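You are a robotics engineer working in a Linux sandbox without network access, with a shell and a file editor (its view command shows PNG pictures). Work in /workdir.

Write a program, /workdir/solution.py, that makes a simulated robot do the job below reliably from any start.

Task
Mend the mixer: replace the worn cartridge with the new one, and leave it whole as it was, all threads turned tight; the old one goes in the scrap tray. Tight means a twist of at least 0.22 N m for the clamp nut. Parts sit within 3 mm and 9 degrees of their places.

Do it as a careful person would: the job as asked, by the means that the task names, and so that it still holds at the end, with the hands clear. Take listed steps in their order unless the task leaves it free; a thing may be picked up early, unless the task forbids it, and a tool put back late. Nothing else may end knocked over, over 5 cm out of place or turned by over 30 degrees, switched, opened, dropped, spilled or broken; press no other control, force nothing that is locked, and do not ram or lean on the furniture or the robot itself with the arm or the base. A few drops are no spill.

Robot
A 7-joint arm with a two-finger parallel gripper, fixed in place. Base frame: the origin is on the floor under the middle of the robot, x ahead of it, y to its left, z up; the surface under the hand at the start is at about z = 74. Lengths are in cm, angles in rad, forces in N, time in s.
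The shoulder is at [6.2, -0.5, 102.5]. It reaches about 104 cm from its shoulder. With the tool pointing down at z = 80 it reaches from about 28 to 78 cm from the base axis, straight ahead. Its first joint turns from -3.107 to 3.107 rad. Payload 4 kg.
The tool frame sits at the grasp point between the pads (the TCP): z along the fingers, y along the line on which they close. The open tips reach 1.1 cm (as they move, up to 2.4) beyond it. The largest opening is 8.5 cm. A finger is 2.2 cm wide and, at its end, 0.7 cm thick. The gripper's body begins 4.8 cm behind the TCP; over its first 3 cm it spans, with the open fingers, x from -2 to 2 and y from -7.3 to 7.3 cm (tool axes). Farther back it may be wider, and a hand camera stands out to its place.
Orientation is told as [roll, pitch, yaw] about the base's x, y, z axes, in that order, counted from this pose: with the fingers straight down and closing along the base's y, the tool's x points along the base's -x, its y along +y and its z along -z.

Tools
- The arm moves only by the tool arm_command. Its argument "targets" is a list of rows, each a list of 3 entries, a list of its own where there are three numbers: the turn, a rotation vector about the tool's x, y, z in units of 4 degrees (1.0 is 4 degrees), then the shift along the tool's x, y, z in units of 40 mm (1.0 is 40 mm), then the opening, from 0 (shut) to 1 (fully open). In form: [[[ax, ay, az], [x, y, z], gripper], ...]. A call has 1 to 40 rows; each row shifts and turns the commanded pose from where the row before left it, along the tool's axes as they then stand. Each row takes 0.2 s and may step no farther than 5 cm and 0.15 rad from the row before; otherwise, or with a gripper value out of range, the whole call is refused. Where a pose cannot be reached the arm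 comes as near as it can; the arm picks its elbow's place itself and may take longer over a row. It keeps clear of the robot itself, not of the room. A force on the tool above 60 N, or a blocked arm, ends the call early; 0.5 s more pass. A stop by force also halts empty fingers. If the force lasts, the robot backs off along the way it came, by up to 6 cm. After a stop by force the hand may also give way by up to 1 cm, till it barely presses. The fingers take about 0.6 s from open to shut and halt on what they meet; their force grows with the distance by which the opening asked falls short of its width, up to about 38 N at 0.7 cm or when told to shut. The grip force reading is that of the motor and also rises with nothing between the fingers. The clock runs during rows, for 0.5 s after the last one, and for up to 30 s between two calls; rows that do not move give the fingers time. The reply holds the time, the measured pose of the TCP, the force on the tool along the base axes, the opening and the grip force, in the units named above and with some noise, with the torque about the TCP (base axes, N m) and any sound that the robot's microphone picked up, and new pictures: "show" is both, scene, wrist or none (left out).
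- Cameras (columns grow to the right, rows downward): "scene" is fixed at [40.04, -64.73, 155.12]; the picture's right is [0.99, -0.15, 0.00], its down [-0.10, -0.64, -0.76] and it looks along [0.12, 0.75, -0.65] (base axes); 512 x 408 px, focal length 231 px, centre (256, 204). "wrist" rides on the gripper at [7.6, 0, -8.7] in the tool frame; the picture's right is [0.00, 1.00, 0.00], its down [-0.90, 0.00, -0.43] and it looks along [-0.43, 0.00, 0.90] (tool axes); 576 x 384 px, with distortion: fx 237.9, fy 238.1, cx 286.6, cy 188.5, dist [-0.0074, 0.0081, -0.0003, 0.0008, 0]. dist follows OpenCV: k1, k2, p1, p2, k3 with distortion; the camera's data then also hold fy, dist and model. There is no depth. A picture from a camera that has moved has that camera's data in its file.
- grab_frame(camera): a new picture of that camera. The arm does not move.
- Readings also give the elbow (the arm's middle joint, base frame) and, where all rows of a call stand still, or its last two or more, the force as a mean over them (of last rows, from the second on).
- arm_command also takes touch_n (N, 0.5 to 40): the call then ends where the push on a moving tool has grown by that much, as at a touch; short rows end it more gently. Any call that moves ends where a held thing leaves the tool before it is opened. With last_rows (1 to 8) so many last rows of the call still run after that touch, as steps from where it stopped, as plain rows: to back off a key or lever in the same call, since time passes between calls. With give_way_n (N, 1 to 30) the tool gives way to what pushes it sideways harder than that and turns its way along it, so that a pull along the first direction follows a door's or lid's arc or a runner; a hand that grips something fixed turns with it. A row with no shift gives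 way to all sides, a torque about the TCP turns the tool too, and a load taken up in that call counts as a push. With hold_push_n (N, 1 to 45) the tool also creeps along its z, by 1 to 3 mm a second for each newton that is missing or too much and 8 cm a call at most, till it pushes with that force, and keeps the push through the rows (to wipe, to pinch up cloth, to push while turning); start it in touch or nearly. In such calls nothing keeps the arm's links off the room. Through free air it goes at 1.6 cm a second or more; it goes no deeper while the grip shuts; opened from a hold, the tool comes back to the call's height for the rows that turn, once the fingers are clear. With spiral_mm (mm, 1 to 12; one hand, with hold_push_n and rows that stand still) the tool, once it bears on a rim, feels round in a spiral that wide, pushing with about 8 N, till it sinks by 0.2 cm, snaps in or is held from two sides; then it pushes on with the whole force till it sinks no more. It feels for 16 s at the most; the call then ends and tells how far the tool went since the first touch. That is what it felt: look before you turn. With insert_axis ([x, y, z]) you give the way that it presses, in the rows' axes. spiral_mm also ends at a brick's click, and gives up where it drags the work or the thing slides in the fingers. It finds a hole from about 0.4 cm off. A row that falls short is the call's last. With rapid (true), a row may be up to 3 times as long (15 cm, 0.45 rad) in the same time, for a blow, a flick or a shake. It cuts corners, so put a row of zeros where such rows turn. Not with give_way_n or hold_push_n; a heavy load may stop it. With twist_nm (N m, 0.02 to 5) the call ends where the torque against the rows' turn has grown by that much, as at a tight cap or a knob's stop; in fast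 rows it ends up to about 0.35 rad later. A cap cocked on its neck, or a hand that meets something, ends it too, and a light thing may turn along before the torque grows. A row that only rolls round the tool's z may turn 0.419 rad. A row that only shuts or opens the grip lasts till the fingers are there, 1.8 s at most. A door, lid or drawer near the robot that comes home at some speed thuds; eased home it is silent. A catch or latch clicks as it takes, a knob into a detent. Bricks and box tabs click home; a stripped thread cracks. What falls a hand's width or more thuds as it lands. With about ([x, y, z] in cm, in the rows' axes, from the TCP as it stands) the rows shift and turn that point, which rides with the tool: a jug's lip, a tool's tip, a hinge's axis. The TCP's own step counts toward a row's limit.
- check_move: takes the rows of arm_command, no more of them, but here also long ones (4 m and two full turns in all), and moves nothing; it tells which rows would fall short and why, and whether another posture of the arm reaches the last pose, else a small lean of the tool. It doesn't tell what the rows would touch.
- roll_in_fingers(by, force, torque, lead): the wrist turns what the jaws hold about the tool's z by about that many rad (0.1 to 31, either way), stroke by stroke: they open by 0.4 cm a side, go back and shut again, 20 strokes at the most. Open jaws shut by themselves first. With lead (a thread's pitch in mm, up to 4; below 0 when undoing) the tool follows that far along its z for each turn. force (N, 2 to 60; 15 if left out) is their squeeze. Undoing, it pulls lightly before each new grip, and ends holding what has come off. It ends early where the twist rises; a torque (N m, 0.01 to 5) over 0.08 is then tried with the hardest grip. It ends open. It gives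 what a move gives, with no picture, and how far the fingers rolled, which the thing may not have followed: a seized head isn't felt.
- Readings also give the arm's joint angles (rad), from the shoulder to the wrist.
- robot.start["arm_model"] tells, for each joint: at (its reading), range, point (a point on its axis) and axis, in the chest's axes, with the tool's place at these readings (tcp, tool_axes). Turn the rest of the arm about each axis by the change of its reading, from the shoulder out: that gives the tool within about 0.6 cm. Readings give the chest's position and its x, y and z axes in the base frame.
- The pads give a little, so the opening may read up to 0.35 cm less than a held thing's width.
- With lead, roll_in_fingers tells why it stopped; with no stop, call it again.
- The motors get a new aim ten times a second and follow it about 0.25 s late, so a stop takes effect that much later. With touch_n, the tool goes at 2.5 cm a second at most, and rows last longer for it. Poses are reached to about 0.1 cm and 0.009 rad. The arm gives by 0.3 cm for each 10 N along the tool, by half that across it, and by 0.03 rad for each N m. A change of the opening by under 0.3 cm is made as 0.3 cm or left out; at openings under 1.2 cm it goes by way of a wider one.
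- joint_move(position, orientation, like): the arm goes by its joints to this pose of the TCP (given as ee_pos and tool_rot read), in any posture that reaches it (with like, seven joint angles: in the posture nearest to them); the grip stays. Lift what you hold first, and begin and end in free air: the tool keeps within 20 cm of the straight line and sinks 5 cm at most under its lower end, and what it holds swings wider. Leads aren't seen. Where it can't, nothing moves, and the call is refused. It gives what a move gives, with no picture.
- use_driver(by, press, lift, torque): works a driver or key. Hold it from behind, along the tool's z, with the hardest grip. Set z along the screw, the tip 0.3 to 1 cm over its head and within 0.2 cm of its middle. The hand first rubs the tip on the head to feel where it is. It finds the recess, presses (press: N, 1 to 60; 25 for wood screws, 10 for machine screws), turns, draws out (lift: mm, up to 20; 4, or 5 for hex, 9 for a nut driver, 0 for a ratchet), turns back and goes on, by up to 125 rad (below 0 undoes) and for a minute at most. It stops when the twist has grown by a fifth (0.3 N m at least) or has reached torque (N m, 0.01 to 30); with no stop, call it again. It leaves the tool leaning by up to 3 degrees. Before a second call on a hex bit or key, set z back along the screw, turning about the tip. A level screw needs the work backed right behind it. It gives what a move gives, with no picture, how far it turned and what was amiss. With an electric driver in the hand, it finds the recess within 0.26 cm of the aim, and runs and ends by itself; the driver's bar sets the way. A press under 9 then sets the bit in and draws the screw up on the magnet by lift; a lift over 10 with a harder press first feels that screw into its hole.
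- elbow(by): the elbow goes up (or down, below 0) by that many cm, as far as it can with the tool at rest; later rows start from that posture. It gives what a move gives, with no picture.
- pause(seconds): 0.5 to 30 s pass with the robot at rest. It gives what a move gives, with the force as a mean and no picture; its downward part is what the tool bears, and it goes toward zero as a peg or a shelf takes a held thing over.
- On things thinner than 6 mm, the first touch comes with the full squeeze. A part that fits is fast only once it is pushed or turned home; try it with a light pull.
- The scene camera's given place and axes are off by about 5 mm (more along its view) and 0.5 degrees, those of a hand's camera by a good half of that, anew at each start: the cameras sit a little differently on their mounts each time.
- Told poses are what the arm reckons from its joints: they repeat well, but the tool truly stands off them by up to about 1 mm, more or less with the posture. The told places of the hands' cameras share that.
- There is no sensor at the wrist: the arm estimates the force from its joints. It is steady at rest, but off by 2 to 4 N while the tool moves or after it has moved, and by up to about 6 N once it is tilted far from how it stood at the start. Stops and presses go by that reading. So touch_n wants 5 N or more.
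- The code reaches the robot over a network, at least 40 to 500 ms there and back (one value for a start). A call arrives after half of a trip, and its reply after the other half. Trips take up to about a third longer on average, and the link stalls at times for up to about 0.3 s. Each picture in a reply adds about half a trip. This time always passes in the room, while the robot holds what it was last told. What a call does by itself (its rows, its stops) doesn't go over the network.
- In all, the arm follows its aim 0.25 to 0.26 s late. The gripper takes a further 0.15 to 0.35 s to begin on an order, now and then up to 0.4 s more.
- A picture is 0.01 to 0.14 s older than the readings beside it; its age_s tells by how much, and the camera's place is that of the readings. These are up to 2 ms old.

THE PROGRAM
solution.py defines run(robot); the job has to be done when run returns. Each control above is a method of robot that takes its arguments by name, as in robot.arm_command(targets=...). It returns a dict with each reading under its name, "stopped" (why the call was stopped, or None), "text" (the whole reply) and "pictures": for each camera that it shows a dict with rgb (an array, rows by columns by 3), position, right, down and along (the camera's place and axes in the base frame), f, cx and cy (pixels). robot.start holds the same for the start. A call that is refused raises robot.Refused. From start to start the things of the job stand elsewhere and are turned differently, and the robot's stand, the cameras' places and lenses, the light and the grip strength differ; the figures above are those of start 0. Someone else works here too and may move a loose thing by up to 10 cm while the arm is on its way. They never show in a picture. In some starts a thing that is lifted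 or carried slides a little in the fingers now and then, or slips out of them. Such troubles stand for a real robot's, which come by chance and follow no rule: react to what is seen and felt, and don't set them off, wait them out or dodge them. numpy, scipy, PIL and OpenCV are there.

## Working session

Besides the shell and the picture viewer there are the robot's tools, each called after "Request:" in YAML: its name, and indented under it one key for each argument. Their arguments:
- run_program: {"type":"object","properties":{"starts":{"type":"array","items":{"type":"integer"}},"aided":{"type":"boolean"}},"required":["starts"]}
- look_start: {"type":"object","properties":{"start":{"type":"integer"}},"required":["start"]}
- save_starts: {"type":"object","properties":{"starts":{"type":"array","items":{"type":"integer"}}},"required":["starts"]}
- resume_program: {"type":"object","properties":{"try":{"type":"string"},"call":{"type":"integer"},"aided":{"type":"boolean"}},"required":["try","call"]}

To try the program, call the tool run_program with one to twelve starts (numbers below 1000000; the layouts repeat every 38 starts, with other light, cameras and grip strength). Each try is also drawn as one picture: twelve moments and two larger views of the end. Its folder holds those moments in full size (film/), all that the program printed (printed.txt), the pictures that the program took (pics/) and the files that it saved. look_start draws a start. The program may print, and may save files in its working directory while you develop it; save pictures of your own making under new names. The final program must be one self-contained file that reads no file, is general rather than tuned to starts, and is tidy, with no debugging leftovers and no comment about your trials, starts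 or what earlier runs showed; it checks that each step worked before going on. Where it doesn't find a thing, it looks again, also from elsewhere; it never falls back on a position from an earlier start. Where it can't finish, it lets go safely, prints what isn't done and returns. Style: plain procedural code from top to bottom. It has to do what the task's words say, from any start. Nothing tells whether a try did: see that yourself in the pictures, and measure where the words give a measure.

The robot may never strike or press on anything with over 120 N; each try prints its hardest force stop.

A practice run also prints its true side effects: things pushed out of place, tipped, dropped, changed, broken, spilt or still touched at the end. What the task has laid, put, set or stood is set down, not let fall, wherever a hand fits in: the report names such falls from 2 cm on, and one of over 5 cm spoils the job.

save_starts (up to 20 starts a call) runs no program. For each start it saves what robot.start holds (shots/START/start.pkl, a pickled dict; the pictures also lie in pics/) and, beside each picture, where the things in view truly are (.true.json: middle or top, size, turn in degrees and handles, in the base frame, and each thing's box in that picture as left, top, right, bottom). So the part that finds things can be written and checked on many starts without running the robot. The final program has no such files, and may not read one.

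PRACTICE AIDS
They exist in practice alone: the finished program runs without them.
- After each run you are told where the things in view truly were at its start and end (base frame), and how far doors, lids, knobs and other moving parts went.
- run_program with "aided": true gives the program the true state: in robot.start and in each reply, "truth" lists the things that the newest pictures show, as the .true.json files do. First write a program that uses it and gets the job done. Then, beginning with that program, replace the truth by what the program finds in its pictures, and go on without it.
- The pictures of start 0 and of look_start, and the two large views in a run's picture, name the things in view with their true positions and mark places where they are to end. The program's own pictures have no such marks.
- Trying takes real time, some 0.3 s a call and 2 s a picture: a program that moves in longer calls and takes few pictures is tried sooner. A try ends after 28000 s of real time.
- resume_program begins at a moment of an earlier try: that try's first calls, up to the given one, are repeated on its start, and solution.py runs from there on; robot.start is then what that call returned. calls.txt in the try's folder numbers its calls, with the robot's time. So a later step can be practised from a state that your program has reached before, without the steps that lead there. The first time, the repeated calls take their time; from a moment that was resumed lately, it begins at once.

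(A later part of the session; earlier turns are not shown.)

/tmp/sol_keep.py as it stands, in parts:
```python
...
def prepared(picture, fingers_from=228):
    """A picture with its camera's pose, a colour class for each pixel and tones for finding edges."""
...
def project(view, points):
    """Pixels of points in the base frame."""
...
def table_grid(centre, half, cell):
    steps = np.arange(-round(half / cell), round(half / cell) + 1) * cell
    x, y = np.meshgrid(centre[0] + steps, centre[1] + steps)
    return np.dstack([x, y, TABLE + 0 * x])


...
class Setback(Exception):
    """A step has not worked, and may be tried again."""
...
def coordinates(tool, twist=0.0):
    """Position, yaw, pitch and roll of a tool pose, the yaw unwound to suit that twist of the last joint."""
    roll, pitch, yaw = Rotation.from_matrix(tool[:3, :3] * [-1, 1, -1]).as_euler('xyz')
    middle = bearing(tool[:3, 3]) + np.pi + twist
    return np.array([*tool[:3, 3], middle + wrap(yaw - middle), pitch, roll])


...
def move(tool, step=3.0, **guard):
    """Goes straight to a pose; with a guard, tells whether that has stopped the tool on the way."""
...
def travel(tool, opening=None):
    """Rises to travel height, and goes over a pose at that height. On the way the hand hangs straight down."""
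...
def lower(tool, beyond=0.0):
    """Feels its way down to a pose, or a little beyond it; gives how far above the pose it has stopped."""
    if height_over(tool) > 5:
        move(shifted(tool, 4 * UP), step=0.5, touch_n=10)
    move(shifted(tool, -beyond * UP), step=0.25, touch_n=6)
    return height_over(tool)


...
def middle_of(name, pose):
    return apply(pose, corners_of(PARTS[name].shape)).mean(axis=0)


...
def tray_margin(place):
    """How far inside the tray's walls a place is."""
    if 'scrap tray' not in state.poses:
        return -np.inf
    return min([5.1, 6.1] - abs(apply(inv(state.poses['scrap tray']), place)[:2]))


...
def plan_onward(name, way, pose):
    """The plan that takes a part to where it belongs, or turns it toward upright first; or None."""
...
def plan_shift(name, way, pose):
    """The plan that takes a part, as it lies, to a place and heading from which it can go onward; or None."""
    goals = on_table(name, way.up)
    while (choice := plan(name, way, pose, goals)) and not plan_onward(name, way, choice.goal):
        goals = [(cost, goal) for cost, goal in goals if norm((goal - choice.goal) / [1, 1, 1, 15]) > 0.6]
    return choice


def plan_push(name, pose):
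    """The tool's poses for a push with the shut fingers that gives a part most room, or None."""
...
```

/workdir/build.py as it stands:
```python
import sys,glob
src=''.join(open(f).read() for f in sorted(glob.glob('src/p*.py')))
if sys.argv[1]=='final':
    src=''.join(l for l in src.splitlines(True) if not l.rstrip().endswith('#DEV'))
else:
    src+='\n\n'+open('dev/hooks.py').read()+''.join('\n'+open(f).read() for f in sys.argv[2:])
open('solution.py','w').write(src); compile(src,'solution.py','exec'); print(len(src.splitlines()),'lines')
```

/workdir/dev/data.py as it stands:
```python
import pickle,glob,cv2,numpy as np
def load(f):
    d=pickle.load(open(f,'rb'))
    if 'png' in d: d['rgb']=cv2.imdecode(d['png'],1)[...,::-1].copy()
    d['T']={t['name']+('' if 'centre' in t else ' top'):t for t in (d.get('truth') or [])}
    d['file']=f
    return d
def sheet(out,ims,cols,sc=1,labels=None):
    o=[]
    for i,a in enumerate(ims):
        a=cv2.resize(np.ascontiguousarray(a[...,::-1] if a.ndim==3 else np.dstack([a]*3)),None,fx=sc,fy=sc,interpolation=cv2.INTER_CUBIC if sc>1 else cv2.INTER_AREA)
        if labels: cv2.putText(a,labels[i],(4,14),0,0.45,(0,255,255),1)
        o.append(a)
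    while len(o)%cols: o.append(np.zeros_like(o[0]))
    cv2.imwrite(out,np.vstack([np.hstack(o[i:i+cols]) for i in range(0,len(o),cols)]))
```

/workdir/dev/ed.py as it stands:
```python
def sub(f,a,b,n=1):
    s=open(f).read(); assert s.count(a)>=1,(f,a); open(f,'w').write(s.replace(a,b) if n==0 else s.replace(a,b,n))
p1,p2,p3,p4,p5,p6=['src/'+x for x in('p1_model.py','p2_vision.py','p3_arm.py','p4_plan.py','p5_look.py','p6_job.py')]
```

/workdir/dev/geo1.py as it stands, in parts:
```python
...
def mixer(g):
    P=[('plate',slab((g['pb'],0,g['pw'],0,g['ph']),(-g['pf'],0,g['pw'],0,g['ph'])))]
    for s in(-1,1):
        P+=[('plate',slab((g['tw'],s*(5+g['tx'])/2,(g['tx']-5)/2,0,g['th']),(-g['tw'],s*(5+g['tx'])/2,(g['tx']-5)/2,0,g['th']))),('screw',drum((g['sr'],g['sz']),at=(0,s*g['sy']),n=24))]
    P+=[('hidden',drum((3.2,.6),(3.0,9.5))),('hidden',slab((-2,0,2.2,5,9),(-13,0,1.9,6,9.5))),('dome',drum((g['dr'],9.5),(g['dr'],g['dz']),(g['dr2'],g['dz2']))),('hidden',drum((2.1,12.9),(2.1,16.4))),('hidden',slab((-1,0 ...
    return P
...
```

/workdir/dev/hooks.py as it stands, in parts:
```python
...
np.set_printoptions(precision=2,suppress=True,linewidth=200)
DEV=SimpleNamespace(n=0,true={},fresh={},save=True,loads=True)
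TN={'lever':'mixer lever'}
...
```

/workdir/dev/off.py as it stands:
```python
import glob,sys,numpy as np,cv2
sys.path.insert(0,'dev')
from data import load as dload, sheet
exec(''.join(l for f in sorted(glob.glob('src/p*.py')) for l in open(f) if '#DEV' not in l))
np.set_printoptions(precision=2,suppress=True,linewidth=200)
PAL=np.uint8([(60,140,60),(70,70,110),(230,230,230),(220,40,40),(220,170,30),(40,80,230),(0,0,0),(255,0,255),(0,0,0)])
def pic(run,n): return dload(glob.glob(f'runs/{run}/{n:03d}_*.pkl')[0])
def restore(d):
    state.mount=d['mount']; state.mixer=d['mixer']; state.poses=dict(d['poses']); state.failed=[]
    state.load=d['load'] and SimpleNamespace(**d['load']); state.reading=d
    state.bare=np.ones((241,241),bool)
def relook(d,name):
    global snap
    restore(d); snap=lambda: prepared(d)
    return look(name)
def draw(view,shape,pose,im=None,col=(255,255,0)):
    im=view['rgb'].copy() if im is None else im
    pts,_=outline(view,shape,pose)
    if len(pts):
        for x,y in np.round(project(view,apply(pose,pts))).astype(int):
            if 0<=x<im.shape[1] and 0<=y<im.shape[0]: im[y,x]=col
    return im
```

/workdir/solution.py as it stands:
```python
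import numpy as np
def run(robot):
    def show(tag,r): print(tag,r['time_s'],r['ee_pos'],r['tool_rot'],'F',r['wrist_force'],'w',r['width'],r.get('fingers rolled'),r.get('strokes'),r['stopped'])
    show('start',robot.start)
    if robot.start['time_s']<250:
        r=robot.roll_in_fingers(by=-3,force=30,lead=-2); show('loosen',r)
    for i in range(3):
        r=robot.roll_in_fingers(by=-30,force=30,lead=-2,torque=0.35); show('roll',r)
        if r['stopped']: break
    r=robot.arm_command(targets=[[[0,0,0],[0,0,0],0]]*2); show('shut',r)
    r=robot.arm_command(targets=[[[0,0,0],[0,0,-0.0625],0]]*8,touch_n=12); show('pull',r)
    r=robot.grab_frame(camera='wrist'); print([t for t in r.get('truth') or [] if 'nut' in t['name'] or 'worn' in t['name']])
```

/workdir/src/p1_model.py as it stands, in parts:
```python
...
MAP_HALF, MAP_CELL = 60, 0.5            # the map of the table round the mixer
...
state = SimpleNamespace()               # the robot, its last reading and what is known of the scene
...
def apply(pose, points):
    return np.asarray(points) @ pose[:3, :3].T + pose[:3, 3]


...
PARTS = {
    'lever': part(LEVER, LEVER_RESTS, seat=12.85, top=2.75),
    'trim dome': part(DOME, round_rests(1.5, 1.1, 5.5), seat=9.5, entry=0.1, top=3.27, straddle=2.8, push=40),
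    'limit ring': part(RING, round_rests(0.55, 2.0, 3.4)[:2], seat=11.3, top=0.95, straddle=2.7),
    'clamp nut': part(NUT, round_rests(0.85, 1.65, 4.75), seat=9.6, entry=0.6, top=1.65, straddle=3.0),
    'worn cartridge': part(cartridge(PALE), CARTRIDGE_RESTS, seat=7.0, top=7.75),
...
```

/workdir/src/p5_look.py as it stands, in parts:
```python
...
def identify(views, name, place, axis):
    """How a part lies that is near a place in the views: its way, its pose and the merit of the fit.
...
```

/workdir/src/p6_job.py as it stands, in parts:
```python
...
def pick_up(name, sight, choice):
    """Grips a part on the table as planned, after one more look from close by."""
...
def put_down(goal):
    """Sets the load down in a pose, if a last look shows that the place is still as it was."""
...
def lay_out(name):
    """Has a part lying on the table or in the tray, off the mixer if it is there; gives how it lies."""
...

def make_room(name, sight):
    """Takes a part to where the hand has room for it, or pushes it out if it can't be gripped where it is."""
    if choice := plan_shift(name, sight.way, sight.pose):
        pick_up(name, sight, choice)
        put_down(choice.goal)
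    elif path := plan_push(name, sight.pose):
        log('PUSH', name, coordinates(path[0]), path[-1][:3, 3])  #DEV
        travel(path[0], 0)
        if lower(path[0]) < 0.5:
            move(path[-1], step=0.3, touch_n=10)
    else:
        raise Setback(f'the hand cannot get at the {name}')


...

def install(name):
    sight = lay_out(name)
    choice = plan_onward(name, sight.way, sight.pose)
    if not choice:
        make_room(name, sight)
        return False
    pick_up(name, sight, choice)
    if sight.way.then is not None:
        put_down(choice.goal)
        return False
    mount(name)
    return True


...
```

View /workdir/runs/021_start27/film.png

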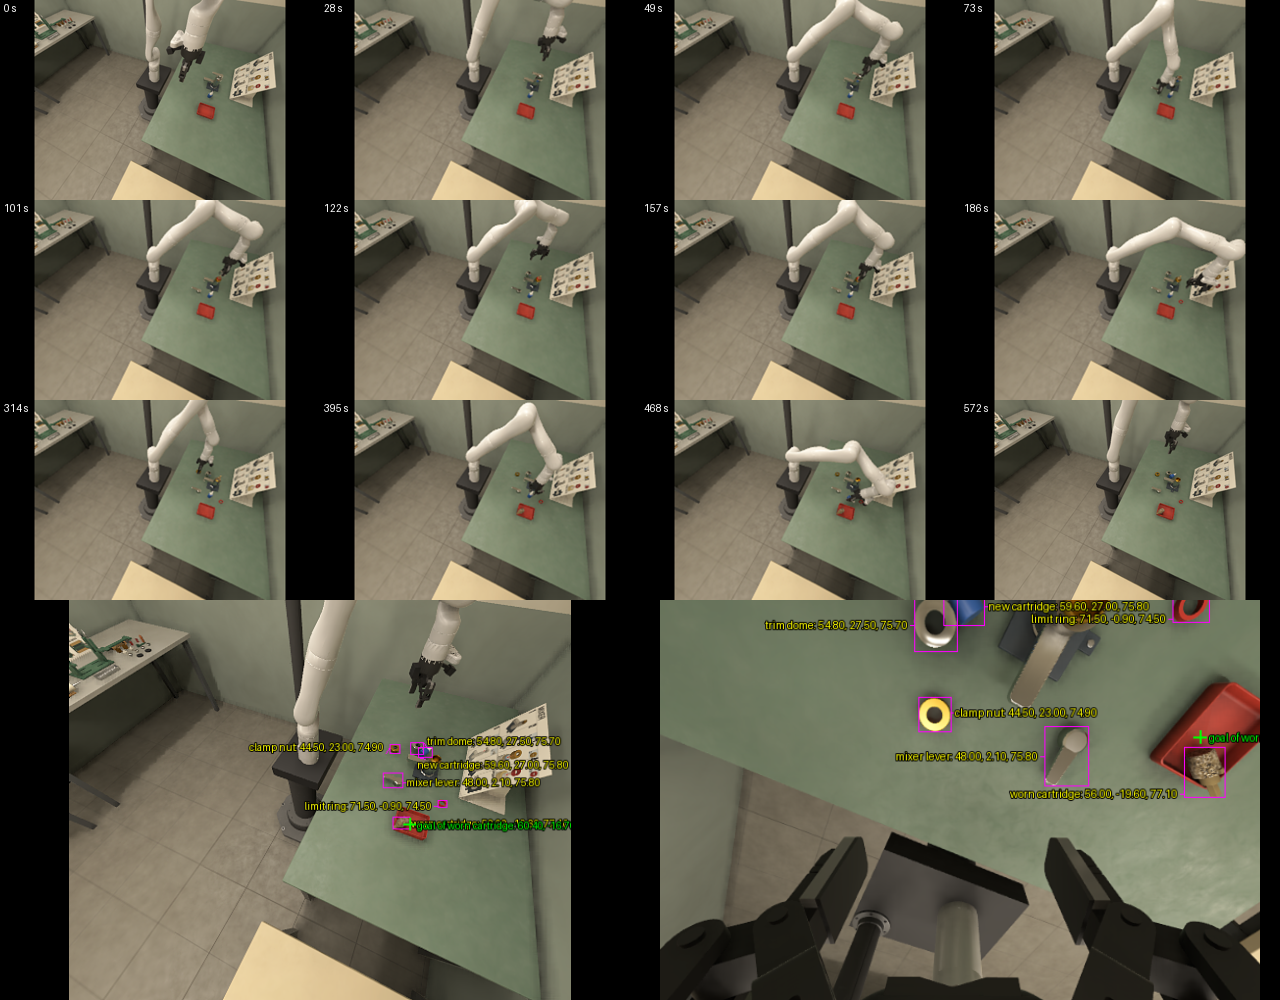

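```bash
cd /workdir && python - <<'EOF'
exec(open('dev/ed.py').read())
s=open(p6).read()
a=s.index('def make_room('); b=s.index('def install(')
s=s[:a]+'''def move_aside(name, sight):
    """Takes a part to where the hand has room for it, if it can be gripped where it is; tells whether it has."""
    choice = plan_shift(name, sight.way, sight.pose)
    if choice:
        pick_up(name, sight, choice)
        put_down(choice.goal)
    return bool(choice)


def make_room(name, sight):
    """Moves a part aside; failing that, pushes it out with the fingertips or moves a neighbour aside."""
    if move_aside(name, sight):
        return
    neighbours = [other for other, pose in state.poses.items()
                  if other != name and tray_margin(pose[:3, 3]) < 0 and norm((pose - sight.pose)[:3, 3]) < 10]
    if path := plan_push(name, sight.pose):
        log('PUSH', name, coordinates(path[0]), path[-1][:3, 3])  #DEV
        travel(path[0], 0)
        if lower(path[0]) < 0.5:
            move(path[-1], step=0.3, touch_n=10)
    elif not any(move_aside(other, lay_out(other)) for other in neighbours):
        raise Setback(f'the hand cannot get at the {name}')


def scrap(name):
    lay_out('scrap tray')
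    sight = lay_out(name)
    if tray_margin(middle_of(name, sight.pose)) > 1.5:
        return True
    if choice := plan_onward(name, sight.way, sight.pose):
        pick_up(name, sight, choice)
        put_down(choice.goal)
    else:
        make_room(name, sight)
    return False


'''+s[b:]
open(p6,'w').write(s)
EOF
cat > /tmp/t27.py <<'EOF'
exec(open('dev/off.py').read())
import time
d1,d2=pic('021_start27',71),pic('021_start27',72)
views=[relook(d1,'new cartridge'),relook(d2,'new cartridge')]
g=table_grid(state.mixer[:3,3],MAP_HALF,MAP_CELL)
state.bare=(g[...,0]>38)&(g[...,0]<state.mixer[0,3]+14)&(abs(g[...,1]-state.mixer[1,3])<45)
s=identify(views,'new cartridge',np.array([59.6,27,74]),np.zeros(2)); print(s.merit,s.way.up,s.pose[:3,3])
state.poses['new cartridge']=s.pose
print({k:v[:2,3] for k,v in state.poses.items()})
t=time.time();print(plan_onward('new cartridge',s.way,s.pose),plan_shift('new cartridge',s.way,s.pose),plan_push('new cartridge',s.pose),time.time()-t)
c=plan_shift('trim dome',PARTS['trim dome'].rests[0],state.poses['trim dome']); print(c and (coordinates(c.tool),c.goal[:3,3]))
state.poses['trim dome']=c.goal
c=plan_onward('new cartridge',s.way,s.pose) or plan_shift('new cartridge',s.way,s.pose); print(c and (coordinates(c.tool),c.goal))
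EOF
python /tmp/t27.py
```

```text
0.6712669285423746 [1. 0. 0.] [57.67 23.74 75.75]
{'lever': array([50.65,  2.1 ]), 'trim dome': array([54.83, 27.44]), 'limit ring': array([71.5 , -0.92]), 'clamp nut': array([44.47, 23.08]), 'scrap tray': array([ 60.22, -16.74]), 'worn cartridge': array([ 57.91, -16.44]), 'new cartridge': array([57.67, 23.74])}
None None None 0.10611987113952637
(array([54.83, 27.44, 76.6 ,  2.62,  0.  ,  0.  ]), array([62.48, -0.98, 74.  ]))
(array([58.69, 25.35, 77.15,  4.15,  0.  ,  0.  ]), array([[-0.  ,  1.  ,  0.  , 56.48],
       [-0.  , -0.  ,  1.  , 29.02],
       [ 1.  ,  0.  ,  0.  , 75.75],
       [ 0.  ,  0.  ,  0.  ,  1.  ]]))
```

```bash
cd /workdir && sed -i 's/DEV=SimpleNamespace(n=0,true={},fresh={},save=True,loads=True)/DEV=SimpleNamespace(n=0,true={},fresh={},save=True,loads=False)/' dev/hooks.py && python build.py dev && cp -r src dev/src_024
```

```text
1163 lines
```

Request:
run_program:
  starts: [4,32,34,36,37,26,28,16,25,0,8,22]
  aided: true

```text
start 4: the program ran to its end; ended at 732 s after 261 calls; force stops 0; side effects: none; picture: runs/025_start4/film.png
truly, at the start (base frame, cm): new cartridge middle [54.3, -20.7, 77.9], turned 83.0 degrees; mixer lever middle [59.7, 4.0, 88.6], turned -90.0 degrees; trim dome middle [62.5, 4.0, 85.2], turned -90.0 degrees; scrap tray top [69.4, -12.3, 74.4], turned 177.0 degrees
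truly, at the end (base frame, cm): new cartridge middle [62.7, 4.0, 84.9], turned -90.0 degrees; limit ring middle [62.6, 4.0, 85.8], turned -90.0 degrees; mixer lever middle [54.0, 18.9, 75.8], turned -90.0 degrees; clamp nut middle [62.5, 4.0, 84.4], turned 85.0 degrees; trim dome middle [51.4, 1.3, 75.7], turned -85.0 degrees; worn cartridge middle [69.6, -12.4, 78.3], turned -90.0 degrees; scrap tray top [69.4, -12.3, 74.4], turned 177.0 degrees; scrap tray middle [69.4, -12.3, 75.5], turned 177.0 degrees
Setback: the fingers have missed the trim dome.
Setback: the hand cannot get at the trim dome.
Setback: the hand cannot get at the trim dome.
Setback: the hand cannot get at the trim dome.
Setback: the hand cannot get at the trim dome.
Setback: the hand cannot get at the trim dome.
Setback: the hand cannot get at the trim dome.
Setback: the hand cannot get at the trim dome.
Setback: the hand cannot get at the trim dome.
Setback: the hand cannot get at the trim dome.
Not done: fit the trim dome, fit the lever.

start 32: the program ran to its end; ended at 759 s after 253 calls; force stops 0; side effects: none; picture: runs/025_start32/film.png
truly, at the start (base frame, cm): new cartridge middle [61.8, -19.6, 77.9], turned -106.0 degrees; mixer lever middle [59.7, -1.0, 88.6], turned -90.0 degrees; trim dome middle [62.5, -1.0, 85.2], turned -90.0 degrees; scrap tray top [60.5, -31.0, 74.4], turned -90.0 degrees
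truly, at the end (base frame, cm): mixer lever middle [59.8, -0.9, 88.6], turned -91.0 degrees; trim dome middle [62.5, -1.0, 85.2], turned -90.0 degrees; worn cartridge middle [60.5, -31.2, 78.3], turned -120.0 degrees; scrap tray top [60.5, -31.0, 74.4], turned -90.0 degrees
The mixer is mended.

start 34: the program ran to its end; ended at 760 s after 252 calls; force stops 0; side effects: none; picture: runs/025_start34/film.png
truly, at the start (base frame, cm): new cartridge middle [71.2, -9.6, 77.9], turned 136.0 degrees; mixer lever middle [69.7, 9.0, 88.6], turned -90.0 degrees; trim dome middle [72.5, 9.0, 85.2], turned -90.0 degrees; scrap tray top [70.5, -21.0, 74.4], turned -90.0 degrees
truly, at the end (base frame, cm): mixer lever middle [69.8, 9.0, 88.6], turned -90.0 degrees; trim dome middle [72.5, 9.0, 85.2], turned -91.0 degrees; worn cartridge middle [70.5, -21.1, 78.3], turned -120.0 degrees; scrap tray top [70.5, -21.0, 74.4], turned -90.0 degrees
The mixer is mended.

start 36: the program ran to its end; ended at 758 s after 268 calls; force stops 0; side effects: none; picture: runs/025_start36/film.png
truly, at the start (base frame, cm): new cartridge middle [49.1, -1.7, 77.9], turned -147.0 degrees; mixer lever middle [59.7, 9.0, 88.6], turned -90.0 degrees; trim dome middle [62.5, 9.0, 85.2], turned -90.0 degrees; scrap tray top [53.1, -15.2, 74.4], turned -53.0 degrees
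truly, at the end (base frame, cm): mixer lever middle [59.8, 9.0, 88.6], turned -90.0 degrees; trim dome middle [62.5, 9.0, 85.2], turned -90.0 degrees; worn cartridge middle [53.4, -15.3, 78.3], turned -120.0 degrees; scrap tray top [53.1, -15.2, 74.4], turned -53.0 degrees; scrap tray middle [53.1, -15.2, 75.5], turned -53.0 degrees
Setback: the fingers have missed the limit ring.
The mixer is mended.

start 37: the program ran to its end; ended at 812 s after 254 calls; force stops 0; side effects: none; picture: runs/025_start37/film.png
truly, at the start (base frame, cm): new cartridge middle [72.2, -10.1, 77.9], turned 9.0 degrees; mixer lever middle [64.7, 4.0, 88.6], turned -90.0 degrees; trim dome middle [67.5, 4.0, 85.2], turned -90.0 degrees; scrap tray top [65.5, -26.0, 74.4], turned -90.0 degrees
truly, at the end (base frame, cm): mixer lever middle [64.8, 4.0, 88.6], turned -90.0 degrees; trim dome middle [67.5, 4.0, 85.2], turned -90.0 degrees; worn cartridge middle [65.5, -26.0, 78.3], turned -120.0 degrees; scrap tray top [65.5, -26.0, 74.4], turned -90.0 degrees
The mixer is mended.

start 26: the program ran to its end; ended at 451 s after 154 calls; force stops 0; side effects: none; picture: runs/025_start26/film.png
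truly, at the start (base frame, cm): new cartridge middle [63.1, 4.8, 77.9], turned -141.0 degrees; mixer lever middle [69.7, 9.0, 88.6], turned -90.0 degrees; trim dome middle [72.5, 9.0, 85.2], turned -90.0 degrees; scrap tray top [73.4, -15.8, 74.4], turned 143.0 degrees
truly, at the end (base frame, cm): new cartridge middle [63.1, 4.8, 77.9], turned -141.0 degrees; limit ring middle [51.5, 3.0, 74.5], turned -90.0 degrees; mixer lever middle [57.8, 21.0, 75.8], turned -90.0 degrees; clamp nut middle [60.5, 33.0, 74.9], turned -90.0 degrees; trim dome middle [60.6, -6.0, 75.7], turned -90.0 degrees; worn cartridge middle [72.5, 9.1, 85.7], turned -90.0 degrees; scrap tray top [73.4, -15.8, 74.4], turned 143.0 degrees; mixer leaflet middle [100.3, 11.7, 87.3], turned -77.0 degrees; scrap tray middle [73.4, -15.8, 75.5], turned 143.0 degrees
Setback: the arm was stopped: stopped in row 19: the arm was blocked; the commanded pose is now the measured one.
Setback: the arm was stopped: stopped in row 3: the arm was blocked; the commanded pose is now the measured one.
Setback: the arm was stopped: stopped in row 3: the arm was blocked; the commanded pose is now the measured one.
Setback: the arm was stopped: stopped in row 3: the arm was blocked; the commanded pose is now the measured one.
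Setback: the arm was stopped: stopped in row 2: the arm was blocked; the commanded pose is now the measured one.
Setback: the arm was stopped: stopped in row 2: the arm was blocked; the commanded pose is now the measured one.
Setback: the arm was stopped: stopped in row 2: the arm was blocked; the commanded pose is now the measured one.
Setback: the arm was stopped: stopped in row 2: the arm was blocked; the commanded pose is now the measured one.
Setback: the arm was stopped: stopped in row 2: the arm was blocked; the commanded pose is now the measured one.
Setback: the arm was stopped: stopped in row 2: the arm was blocked; the commanded pose is now the measured one.
The hand may not be clear: the arm does not get to its aim.
Not done: scrap the worn cartridge, fit the new cartridge, tighten the clamp nut, fit the limit ring, fit the trim dome, fit the lever.

start 28: the program ran to its end; ended at 807 s after 269 calls; force stops 0; side effects: none; picture: runs/025_start28/film.png
truly, at the start (base frame, cm): new cartridge middle [57.3, -5.6, 77.9], turned -6.0 degrees; mixer lever middle [64.7, 4.0, 88.6], turned -90.0 degrees; trim dome middle [67.5, 4.0, 85.2], turned -90.0 degrees; scrap tray top [65.5, -26.0, 74.4], turned -90.0 degrees
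truly, at the end (base frame, cm): mixer lever middle [64.8, 4.1, 88.6], turned -91.0 degrees; trim dome middle [67.5, 4.0, 85.2], turned -88.0 degrees; worn cartridge middle [65.6, -26.0, 78.3], turned -120.0 degrees; scrap tray top [65.5, -26.0, 74.4], turned -90.0 degrees
Setback: the trim dome is no longer where it was.
The mixer is mended.

start 16: the program ran to its end; ended at 742 s after 254 calls; force stops 0; side effects: none; picture: runs/025_start16/film.png
truly, at the start (base frame, cm): new cartridge middle [53.5, 13.3, 77.9], turned 97.0 degrees; mixer lever middle [64.7, 19.0, 88.6], turned -90.0 degrees; trim dome middle [67.5, 19.0, 85.2], turned -90.0 degrees; scrap tray top [65.5, -11.0, 74.4], turned -90.0 degrees
truly, at the end (base frame, cm): mixer lever middle [64.8, 19.0, 88.6], turned -90.0 degrees; trim dome middle [67.5, 19.0, 85.2], turned -91.0 degrees; worn cartridge middle [65.6, -11.1, 78.3], turned -90.0 degrees; scrap tray top [65.5, -11.0, 74.4], turned -90.0 degrees; scrap tray middle [65.5, -11.0, 75.5], turned -90.0 degrees
The mixer is mended.

start 25: the program ran to its end; ended at 739 s after 252 calls; force stops 0; side effects: none; picture: runs/025_start25/film.png
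truly, at the start (base frame, cm): new cartridge middle [49.1, -47.5, 77.9], turned 135.0 degrees; mixer lever middle [38.0, -53.6, 88.6], turned -135.0 degrees; trim dome middle [40.0, -55.5, 85.2], turned -135.0 degrees; scrap tray top [23.8, -59.7, 74.4], turned -116.0 degrees
truly, at the end (base frame, cm): mixer lever middle [38.0, -53.6, 88.6], turned -135.0 degrees; trim dome middle [40.0, -55.5, 85.2], turned -136.0 degrees; worn cartridge middle [23.6, -59.8, 78.3], turned -165.0 degrees; scrap tray top [23.8, -59.7, 74.4], turned -116.0 degrees; scrap tray middle [23.8, -59.7, 75.5], turned -116.0 degrees
The mixer is mended.

start 0: the program ran to its end; ended at 735 s after 251 calls; force stops 0; side effects: none; picture: runs/025_start0/film.png
truly, at the start (base frame, cm): new cartridge middle [70.8, -4.4, 77.9], turned -120.0 degrees; mixer lever middle [64.7, 14.0, 88.6], turned -90.0 degrees; trim dome middle [67.5, 14.0, 85.2], turned -90.0 degrees; scrap tray top [58.0, -7.5, 74.4], turned 24.0 degrees; scrap tray middle [58.0, -7.5, 75.5], turned 24.0 degrees
truly, at the end (base frame, cm): mixer lever middle [64.8, 14.0, 88.6], turned -90.0 degrees; trim dome middle [67.5, 14.0, 85.2], turned -91.0 degrees; worn cartridge middle [58.0, -7.4, 78.3], turned -90.0 degrees; scrap tray top [58.0, -7.5, 74.4], turned 24.0 degrees; scrap tray middle [58.0, -7.5, 75.5], turned 24.0 degrees
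The mixer is mended.

start 8: the program ran to its end; ended at 745 s after 252 calls; force stops 0; side effects: none; picture: runs/025_start8/film.png
truly, at the start (base frame, cm): new cartridge middle [75.5, 2.5, 77.9], turned 91.0 degrees; mixer lever middle [69.7, 19.0, 88.6], turned -90.0 degrees; trim dome middle [72.5, 19.0, 85.2], turned -90.0 degrees; scrap tray top [61.3, 8.5, 74.4], turned -162.0 degrees
truly, at the end (base frame, cm): mixer lever middle [69.8, 19.1, 88.6], turned -90.0 degrees; trim dome middle [72.5, 19.0, 85.2], turned -89.0 degrees; worn cartridge middle [61.6, 8.4, 78.3], turned -90.0 degrees; scrap tray top [61.3, 8.5, 74.4], turned -162.0 degrees; scrap tray middle [61.3, 8.5, 75.5], turned -162.0 degrees
The mixer is mended.

start 22: the program ran to its end; ended at 744 s after 255 calls; force stops 0; side effects: none; picture: runs/025_start22/film.png
truly, at the start (base frame, cm): new cartridge middle [61.4, 12.4, 77.9], turned 102.0 degrees; mixer lever middle [69.7, 19.0, 88.6], turned -90.0 degrees; trim dome middle [72.5, 19.0, 85.2], turned -90.0 degrees; scrap tray top [70.5, -11.0, 74.4], turned -90.0 degrees
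truly, at the end (base frame, cm): mixer lever middle [69.8, 19.0, 88.6], turned -90.0 degrees; trim dome middle [72.5, 19.0, 85.2], turned -91.0 degrees; worn cartridge middle [70.6, -11.0, 78.3], turned -90.0 degrees; scrap tray top [70.5, -11.0, 74.4], turned -90.0 degrees
The mixer is mended.
```

```bash
cd /workdir && dev/L 025_start4 150 | grep -A8 -B6 -m1 "missed"; grep -B8 -A2 -m1 "missed" runs/025_start4/log.txt | cut -c1-200; echo ----; grep -B10 -A14 -m1 "SETBACK" runs/025_start26/log.txt | cut -c1-230; tail -8 runs/025_start26/log.txt | cut -c1-230
```

```text
SIGHT limit ring merit 0.92 up [0. 0. 1.] [68.52 18.88] err [ 0.02 -0.02 -0.02] yaw err 0.1 true tilt 0
PLAN limit ring [68.52 18.88 76.55  3.14  0.    0.  ] -> [62.49  3.98 87.85  3.14 -0.    0.  ]
   entry limit ring 0.05
   felt top limit ring 8 0.07
SIGHT trim dome merit 0.80 up [0. 0. 1.] [50.52 -8.13] err [-0.08 -0.03 -0.06] yaw err -5.0 true tilt 0
PLAN trim dome [50.52 -8.13 76.6   3.14  0.    0.  ] -> [62.49  3.98 86.1   3.14 -0.    0.  ]
SETBACK the fingers have missed the trim dome
SIGHT trim dome merit 0.59 up [0. 0. 1.] [51.41  1.23] err [ 0.01 -0.07 -0.06] yaw err -5.0 true tilt 0
SETBACK the hand cannot get at the trim dome
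SIGHT trim dome merit 0.58 up [0. 0. 1.] [51.42  1.23] err [ 0.02 -0.07 -0.06] yaw err -4.9 true tilt 0
SETBACK the hand cannot get at the trim dome
SIGHT trim dome merit 0.60 up [0. 0. 1.] [51.42  1.21] err [ 0.02 -0.09 -0.06] yaw err -4.9 true tilt 0
SETBACK the hand cannot get at the trim dome
SIGHT trim dome merit 0.59 up [0. 0. 1.] [51.42  1.21] err [ 0.02 -0.09 -0.06] yaw err -4.8 true tilt 0
SETBACK the hand cannot get at the trim dome
      . travel<pick_up t 646.4 p [50.49, -8.17, 93.53] [-0.002, 0.002, -3.138] F [-1.0, 1.4, 0.6] w 7.91 j [-0.2  0.4 -0.   1.7  0.   1.   0.2]  
      . pick_up<install t 651.1 p [50.48, -8.12, 83.43] [-0.002, 0.002, -3.142] F [-0.1, 2.0, 0.3] w 7.91 j [-0.2  0.6 -0.   1.8  0.   0.8  0.2]  
      . picture 53 pick_up-install
   hover share 0.72
      . lower<grasp t 653.4 p [50.49, -8.12, 80.53] [-0.001, 0.0, 3.133] F [0.6, 0.9, 0.4] w 7.91 j [-0.2  0.7 -0.   1.8  0.   0.7  0.2]  
      . lower<grasp t 657.3 p [50.45, -8.1, 76.53] [-0.003, 0.0, 3.133] F [-0.5, 1.3, 1.8] w 7.91 j [-0.2  0.7 -0.   1.8  0.   0.6  0.2]  
      . grasp<pick_up t 659.2 p [50.47, -8.1, 76.56] [-0.003, 0.0, 3.133] F [-0.4, 1.2, 1.7] w 0.0 j [-0.2  0.7 -0.   1.8  0.   0.6  0.2]  
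      . let_go<grasp t 660.9 p [50.47, -8.1, 76.56] [-0.003, 0.0, 3.133] F [-0.5, 1.3, 1.9] w 7.88 j [-0.2  0.7 -0.   1.8  0.   0.6  0.2]  
SETBACK the fingers have missed the trim dome
      . travel<look_from t 663.4 p [50.5, -8.13, 93.49] [-0.001, 0.002, 3.133] F [-0.4, 0.5, -0.8] w 7.88 j [-0.2  0.4 -0.   1.7  0.   1.   0.2]  
      . travel<look_from t 664.6 p [43.01, -6.72, 93.44] [0.001, 0.003, 2.958] F [0.1, 0.8, 0.6] w 8.47 j [-0.2  0.3  0.   1.9  0.   0.9 -0. ]  
----
      . travel<look_from t 376.9 p [66.11, -14.05, 93.54] [0.0, -0.003, 2.908] F [0.2, 0.0, -2.3] w 8.47 j [-0.2  0.8  0.1  0.9 -0.1  1.4  0. ]  
      . picture 38 look_from-inspect
      . travel<look_from t 380.1 p [72.45, -15.69, 93.55] [0.002, 0.0, 1.405] F [1.1, 0.7, -0.9] w 8.47 j [-0.2  1.1  0.4  0.4 -0.3  1.6 -1.4]  
      . picture 39 look_from-inspect
   way [0. 0. 1.] 0.77 0.97 [ 73.32 -15.71]
SIGHT scrap tray merit 0.76 up [0. 0. 1.] [ 73.32 -15.71] err [-0.08  0.09 -0.  ] yaw err -90.3 true tilt 0
      . travel<take_off t 384.3 p [72.39, 9.02, 93.51] [0.009, 0.002, -3.131] F [2.2, -1.5, -1.5] w 3.44 j [ 0.2  1.   0.1  0.6 -0.1  1.6 -0.1]  
      . lower<grasp t 388.8 p [72.43, 9.03, 88.95] [-0.002, 0.004, -3.134] F [0.6, 1.1, -2.3] w 3.44 j [ 0.2  1.   0.1  0.7 -0.1  1.4 -0.1]  
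      . grasp<take_off t 390.5 p [72.44, 9.01, 88.98] [-0.001, 0.003, 3.14] F [0.2, 0.1, -1.6] w 1.0 j [ 0.2  1.   0.1  0.7 -0.1  1.4 -0.1]  
      . take_off<lay_out t 395.5 p [72.44, 8.99, 89.25] [0.003, -0.023, 3.14] F [2.3, -0.1, -5.5] w 1.0 j [ 0.2  1.   0.1  0.6 -0.1  1.5 -0.1] stopped in row 19: the arm was blocked; the commanded pose is now the  ['stops so far: 
SETBACK the arm was stopped: stopped in row 19: the arm was blocked; the commanded pose is now the measured one
      . travel<put_down t 397.3 p [72.48, 9.01, 89.34] [0.007, -0.045, 3.14] F [4.6, 0.4, -6.7] w 1.0 j [ 0.2  1.1  0.1  0.6 -0.1  1.6 -0.1] stopped in row 3: the arm was blocked; the commanded pose is now the m ['stops so far: 2'
SETBACK the arm was stopped: stopped in row 3: the arm was blocked; the commanded pose is now the measured one
      . travel<put_down t 399.2 p [72.53, 9.05, 89.44] [0.013, -0.072, 3.14] F [4.0, 1.3, -6.0] w 1.0 j [ 0.2  1.1  0.1  0.5 -0.1  1.6 -0.1] stopped in row 3: the arm was blocked; the commanded pose is now the m ['stops so far: 3'
SETBACK the arm was stopped: stopped in row 3: the arm was blocked; the commanded pose is now the measured one
      . travel<put_down t 401.0 p [72.57, 9.06, 89.51] [0.014, -0.096, 3.14] F [2.8, 1.6, -6.3] w 1.0 j [ 0.1  1.2  0.1  0.3 -0.1  1.7 -0.1] stopped in row 3: the arm was blocked; the commanded pose is now the m ['stops so far: 4'
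SETBACK the arm was stopped: stopped in row 3: the arm was blocked; the commanded pose is now the measured one
      . travel<put_down t 402.7 p [72.65, 9.13, 89.62] [0.017, -0.129, 3.139] F [0.9, -0.2, -6.2] w 1.0 j [ 0.1  1.3  0.1  0.  -0.1  1.9 -0.1] stopped in row 2: the arm was blocked; the commanded pose is now the m ['stops so far: 
SETBACK the arm was stopped: stopped in row 2: the arm was blocked; the commanded pose is now the measured one
      . travel<put_down t 407.6 p [72.66, 9.14, 89.63] [0.019, -0.131, 3.14] F [7.2, 1.4, -15.6] w 1.0 j [ 0.1  1.3  0.2  0.  -0.2  1.9 -0.1]  ['out of reach, approached as far as the arm can: row 2 (row 2: joint 4 at its end (1 i
      . travel<put_down t 412.4 p [72.64, 9.14, 89.66] [0.021, -0.131, 3.14] F [2.2, 0.9, -7.3] w 1.0 j [ 0.1  1.3  0.4  0.  -0.4  1.9 -0.1] stopped in row 2: the arm was blocked; the commanded pose is now the m ['out of reach, ap
SETBACK the arm was stopped: stopped in row 2: the arm was blocked; the commanded pose is now the measured one
      . travel<put_down t 417.0 p [72.64, 9.17, 89.67] [0.026, -0.131, 3.14] F [10.0, 1.4, -16.0] w 1.0 j [ 0.1  1.3  0.5  0.  -0.5  2.  -0.1]  ['out of reach, approached as far as the arm can: row 2 (row 2: joint 4 at its end (1 
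      . travel<put_down t 418.1 p [72.63, 9.14, 89.69] [0.023, -0.131, 3.14] F [14.1, 2.0, -17.1] w 1.0 j [ 0.1  1.3  0.5  0.  -0.5  1.9 -0.1]  ['out of reach, approached as far as the arm can: row 1 (row 1: joint 4 at its end (1 
      . travel<put_down t 419.7 p [72.62, 9.13, 89.7] [0.021, -0.129, 3.14] F [2.8, 0.4, -7.7] w 1.0 j [ 0.1  1.3  0.5  0.  -0.5  1.9 -0.1] stopped in row 2: the arm was blocked; the commanded pose is now the m ['out of reach, app
      . lower<withdraw t 442.3 p [72.52, 9.19, 89.84] [0.031, -0.129, -3.138] F [0.9, 0.4, -3.0] w 1.0 j [ 0.2  1.3  1.   0.1 -0.9  1.9 -0.1] stopped in row 3: the force on the tool changed by as much as was aske ['stops so far: 1
      . let_go<withdraw t 443.8 p [72.48, 9.2, 89.87] [0.031, -0.132, -3.138] F [0.9, 0.6, -3.5] w 3.37 j [ 0.2  1.3  1.   0.  -1.   2.  -0.1]  ['stops so far: 10']
      . travel<withdraw t 445.4 p [72.22, 9.2, 91.58] [0.033, -0.126, -3.138] F [2.4, -0.6, -0.7] w 3.4 j [ 0.2  1.3  1.   0.  -1.   2.  -0.1]  ['out of reach, approached as far as the arm can: row 2 (row 2: joint 4 at its end (1 
      . travel<withdraw t 446.7 p [72.13, 9.07, 92.11] [0.032, -0.124, -3.138] F [1.6, -1.9, -1.3] w 3.4 j [ 0.2  1.3  1.   0.  -1.   2.  -0.1]  ['out of reach, approached as far as the arm can: row 1 (row 1: joint 4 at its end (1
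      . travel<withdraw t 448.0 p [72.1, 9.1, 92.53] [0.031, -0.12, -3.138] F [0.2, -0.6, -1.9] w 3.4 j [ 0.2  1.3  1.   0.  -1.   2.  -0.1]  ['out of reach, approached as far as the arm can: row 1 (row 1: joint 4 at its end (1 is
      . travel<withdraw t 448.9 p [72.12, 9.14, 92.72] [0.023, -0.119, -3.136] F [1.0, -0.6, -0.4] w 3.4 j [ 0.2  1.3  1.   0.  -1.   2.  -0.1]  ['out of reach, approached as far as the arm can: row 1 (row 1: joint 4 at its end (1
      . travel<withdraw t 449.8 p [72.11, 9.15, 92.93] [0.023, -0.117, -3.136] F [1.3, -0.6, -1.0] w 3.4 j [ 0.2  1.3  1.   0.  -1.   2.  -0.1]  ['out of reach, approached as far as the arm can: row 1 (row 1: joint 4 at its end (1
      . travel<withdraw t 450.8 p [72.07, 9.17, 93.04] [0.03, -0.117, -3.138] F [1.2, -0.2, -0.6] w 3.4 j [ 0.2  1.3  1.   0.  -1.   2.  -0.1]  ['out of reach, approached as far as the arm can: row 1 (row 1: joint 4 at its end (1 
```

View /workdir/runs/025_start26/film.png

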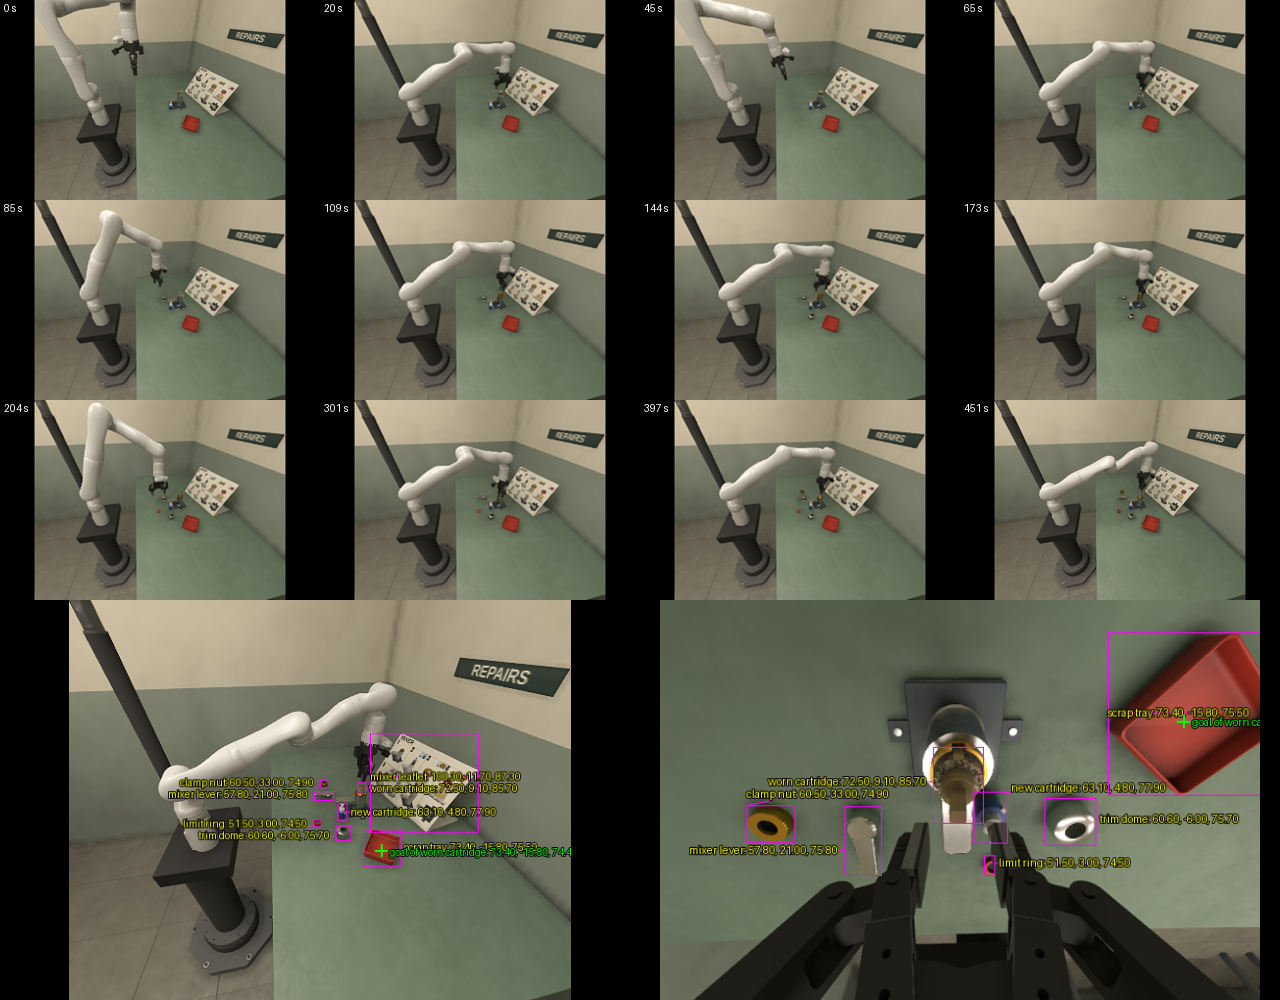

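```bash
cd /workdir && grep -n " 390.5 s\| 395.5 s" runs/025_start26/calls.txt; grep -m1 -A0 "row 19" runs/025_start26/log.txt | cut -c200-500;  python - <<'EOF'
import pickle,glob
d=pickle.load(open(sorted(glob.glob('shots/*/start.pkl'))[0],'rb')); print(d['arm_model'])
EOF
cat > solution.py <<'EOF'
import numpy as np
def run(robot):
    def show(tag,r): print(tag,r['time_s'],r['ee_pos'],r['tool_rot'],'F',r['wrist_force'],'T',r['wrist_torque'],'w',r['width'],np.round(r['joint angles'],2),r['stopped'])
    show('start',robot.start)
    for i in range(12):
        r=robot.arm_command(targets=[[[0,0,0],[0,0,-0.06],0]]+[[[0,0,0],[0,0,0],0]]*3); show('pull',r)
        if r['stopped']: print(r['text']); break
EOF
```

```text
127:127 390.5 s arm_command
128:128 395.5 s arm_command
se is now the  ['stops so far: 1']
{'at': [0.44035, 0.14085, 0.86848, 1.5783, -0.10699, 1.47114, -2.70788], 'range': [[-3.05433, 3.05433], [-2.19911, 2.19911], [-3.05433, 3.05433], [0.03491, 2.53073], [-3.05433, 3.05433], [-2.04204, 2.04204], [-3.05433, 3.05433]], 'point': [[6.0, 0.0, -12.84], [6.23, -0.49, 0.0], [9.17, 0.2, 20.83], [12.1, 2.03, 41.59], [31.18, -6.11, 39.48], [40.76, -10.53, 38.44], [40.78, -10.53, 21.69]], 'axis': [[0.0, 0.0, 1.0], [-0.4263, 0.9046, 0.0], [-0.127, -0.0598, -0.9901], [0.4084, 0.9065, -0.1072], [-0.903, 0.4184, 0.0982], [0.4203, 0.9074, -0.0008], [-0.0009, 0.0013, 1.0]], 'slides': [False, False, False, False, False, False, False], 'tcp': [40.79, -10.55, 7.49], 'tool_axes': [[-1.0, 0.0, -0.0009], [0.0, 1.0, -0.0013], [0.0009, -0.0013, -1.0]]}
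```

Request:
resume_program:
  try: "025_start26"
  call: 127
  aided: true

```text
start 26: the program ran to its end; ended at 409 s after 12 calls; force stops 0; side effects: mx worn is still touched; picture: runs/026_start26/film.png
truly, at the start (base frame, cm): new cartridge middle [63.1, 4.8, 77.9], turned -141.0 degrees; mixer lever middle [69.7, 9.0, 88.6], turned -90.0 degrees; trim dome middle [72.5, 9.0, 85.2], turned -90.0 degrees; scrap tray top [73.4, -15.8, 74.4], turned 143.0 degrees
truly, at the end (base frame, cm): new cartridge middle [63.1, 4.8, 77.9], turned -141.0 degrees; limit ring middle [51.5, 3.0, 74.5], turned -90.0 degrees; mixer lever middle [57.8, 21.0, 75.8], turned -90.0 degrees; clamp nut middle [60.5, 33.0, 74.9], turned -90.0 degrees; trim dome middle [60.6, -6.0, 75.7], turned -90.0 degrees; worn cartridge middle [72.6, 9.0, 85.1], turned -90.0 degrees; scrap tray top [73.4, -15.8, 74.4], turned 143.0 degrees; mixer leaflet middle [100.3, 11.7, 87.3], turned -77.0 degrees; scrap tray middle [73.4, -15.8, 75.5], turned 143.0 degrees
start 390.5 [72.45, 9.02, 88.95] [-0.002, 0.003, 3.14] F [0.2, 0.1, -1.6] T [0.09, -0.02, 0.08] w 1.0 [ 0.16  1.02  0.09  0.7  -0.08  1.42 -0.1 ] None
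pull 392.0 [72.45, 9.02, 88.95] [-0.002, 0.003, 3.14] F [0.4, 0.3, -6.7] T [0.09, -0.06, 0.08] w 1.0 [ 0.16  1.02  0.09  0.7  -0.08  1.42 -0.1 ] None
pull 393.5 [72.45, 9.02, 88.96] [-0.002, 0.002, 3.14] F [0.3, 0.1, -13.9] T [0.14, -0.08, 0.08] w 1.0 [ 0.16  1.02  0.09  0.7  -0.08  1.42 -0.1 ] None
pull 395.0 [72.46, 9.02, 88.97] [-0.002, 0.0, 3.14] F [1.3, 0.3, -15.1] T [0.13, -0.06, 0.08] w 1.0 [ 0.16  1.02  0.09  0.7  -0.08  1.43 -0.1 ] None
pull 396.5 [72.46, 9.02, 88.99] [-0.002, 0.0, 3.14] F [2.3, 0.5, -15.5] T [0.14, -0.11, 0.08] w 1.0 [ 0.16  1.02  0.09  0.69 -0.08  1.43 -0.1 ] None
pull 398.0 [72.43, 9.0, 89.07] [-0.002, -0.002, 3.14] F [2.6, 0.3, -15.9] T [0.24, -0.26, 0.06] w 1.0 [ 0.16  1.02  0.09  0.69 -0.08  1.44 -0.1 ] None
pull 399.5 [72.43, 9.0, 89.13] [0.0, -0.002, 3.14] F [3.0, 0.7, -16.6] T [0.19, -0.23, 0.08] w 1.0 [ 0.16  1.02  0.09  0.69 -0.08  1.44 -0.1 ] None
pull 401.0 [72.43, 9.0, 89.13] [0.0, -0.002, 3.14] F [4.2, 0.8, -16.8] T [0.22, -0.33, 0.06] w 1.0 [ 0.16  1.02  0.09  0.69 -0.08  1.44 -0.1 ] None
pull 402.5 [72.43, 8.99, 89.14] [0.001, -0.003, 3.14] F [4.9, 1.0, -17.2] T [0.22, -0.39, 0.07] w 1.0 [ 0.16  1.02  0.09  0.69 -0.08  1.44 -0.1 ] None
pull 404.0 [72.43, 8.99, 89.14] [0.001, -0.003, 3.14] F [5.8, 1.1, -17.7] T [0.23, -0.47, 0.07] w 1.0 [ 0.16  1.02  0.09  0.68 -0.08  1.44 -0.1 ] None
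pull 405.6 [72.44, 8.99, 89.15] [0.001, -0.005, 3.14] F [6.6, 1.3, -17.8] T [0.23, -0.51, 0.07] w 1.0 [ 0.16  1.02  0.09  0.68 -0.08  1.44 -0.1 ] None
pull 407.1 [72.43, 8.99, 89.16] [0.0, -0.007, 3.14] F [7.2, 1.4, -18.0] T [0.22, -0.58, 0.07] w 1.0 [ 0.16  1.02  0.09  0.68 -0.08  1.45 -0.1 ] None
pull 408.6 [72.43, 8.98, 89.17] [0.0, -0.01, 3.14] F [8.5, 1.5, -18.5] T [0.24, -0.57, 0.06] w 1.0 [ 0.16  1.03  0.09  0.67 -0.08  1.46 -0.1 ] None
```

```bash
cd /workdir && cat > /tmp/sp.py <<'EOF'
exec(open('dev/off.py').read())
import pickle
fs=sorted(glob.glob('runs/025_start4/*.pkl'))
print([f.split('/')[-1][:22] for f in fs[:14]],len(fs))
ims=[]
for n in (4,5,8,12,54,55):
    d=pic('025_start4',n); v=prepared(d); dl=pic('025_start4',55); restore(dl)
    im=v['rgb'].copy()
    P=project(v,apply(state.mixer,BODY[1][1]))
    c=project(v,apply(state.mixer,[[-6,0,6]]))[0]
    big=cv2.resize(im,None,fx=3,fy=3,interpolation=cv2.INTER_CUBIC)
    for i in range(8):
        for j in range(i):
            if bin(i^j).count('1')==1: cv2.line(big,tuple(np.int32(P[i]*3+1)),tuple(np.int32(P[j]*3+1)),(255,255,0),1)
    x,y=np.int32(np.clip(c*3,(260,220),(576*3-260,384*3-220))); ims.append(big[y-220:y+220,x-260:x+260])
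cv2.imwrite('/tmp/sp.png',np.vstack([np.hstack(ims[:3]),np.hstack(ims[3:])])[...,::-1])
EOF
python /tmp/sp.py
```

```text
['001_find_mixer-persist', '002_find_mixer-persist', '003_find_mixer-persist', '004_survey_mixer-find_', '005_survey_mixer-find_', '006_survey_mixer-find_', '007_survey_mixer-find_', '008_survey_mixer-find_', '009_survey_mixer-find_', '010_look_from-likely_p', '011_look_from-inspect.', '012_look_from-inspect.', '013_look_from-likely_p', '014_look_from-inspect.'] 73
```

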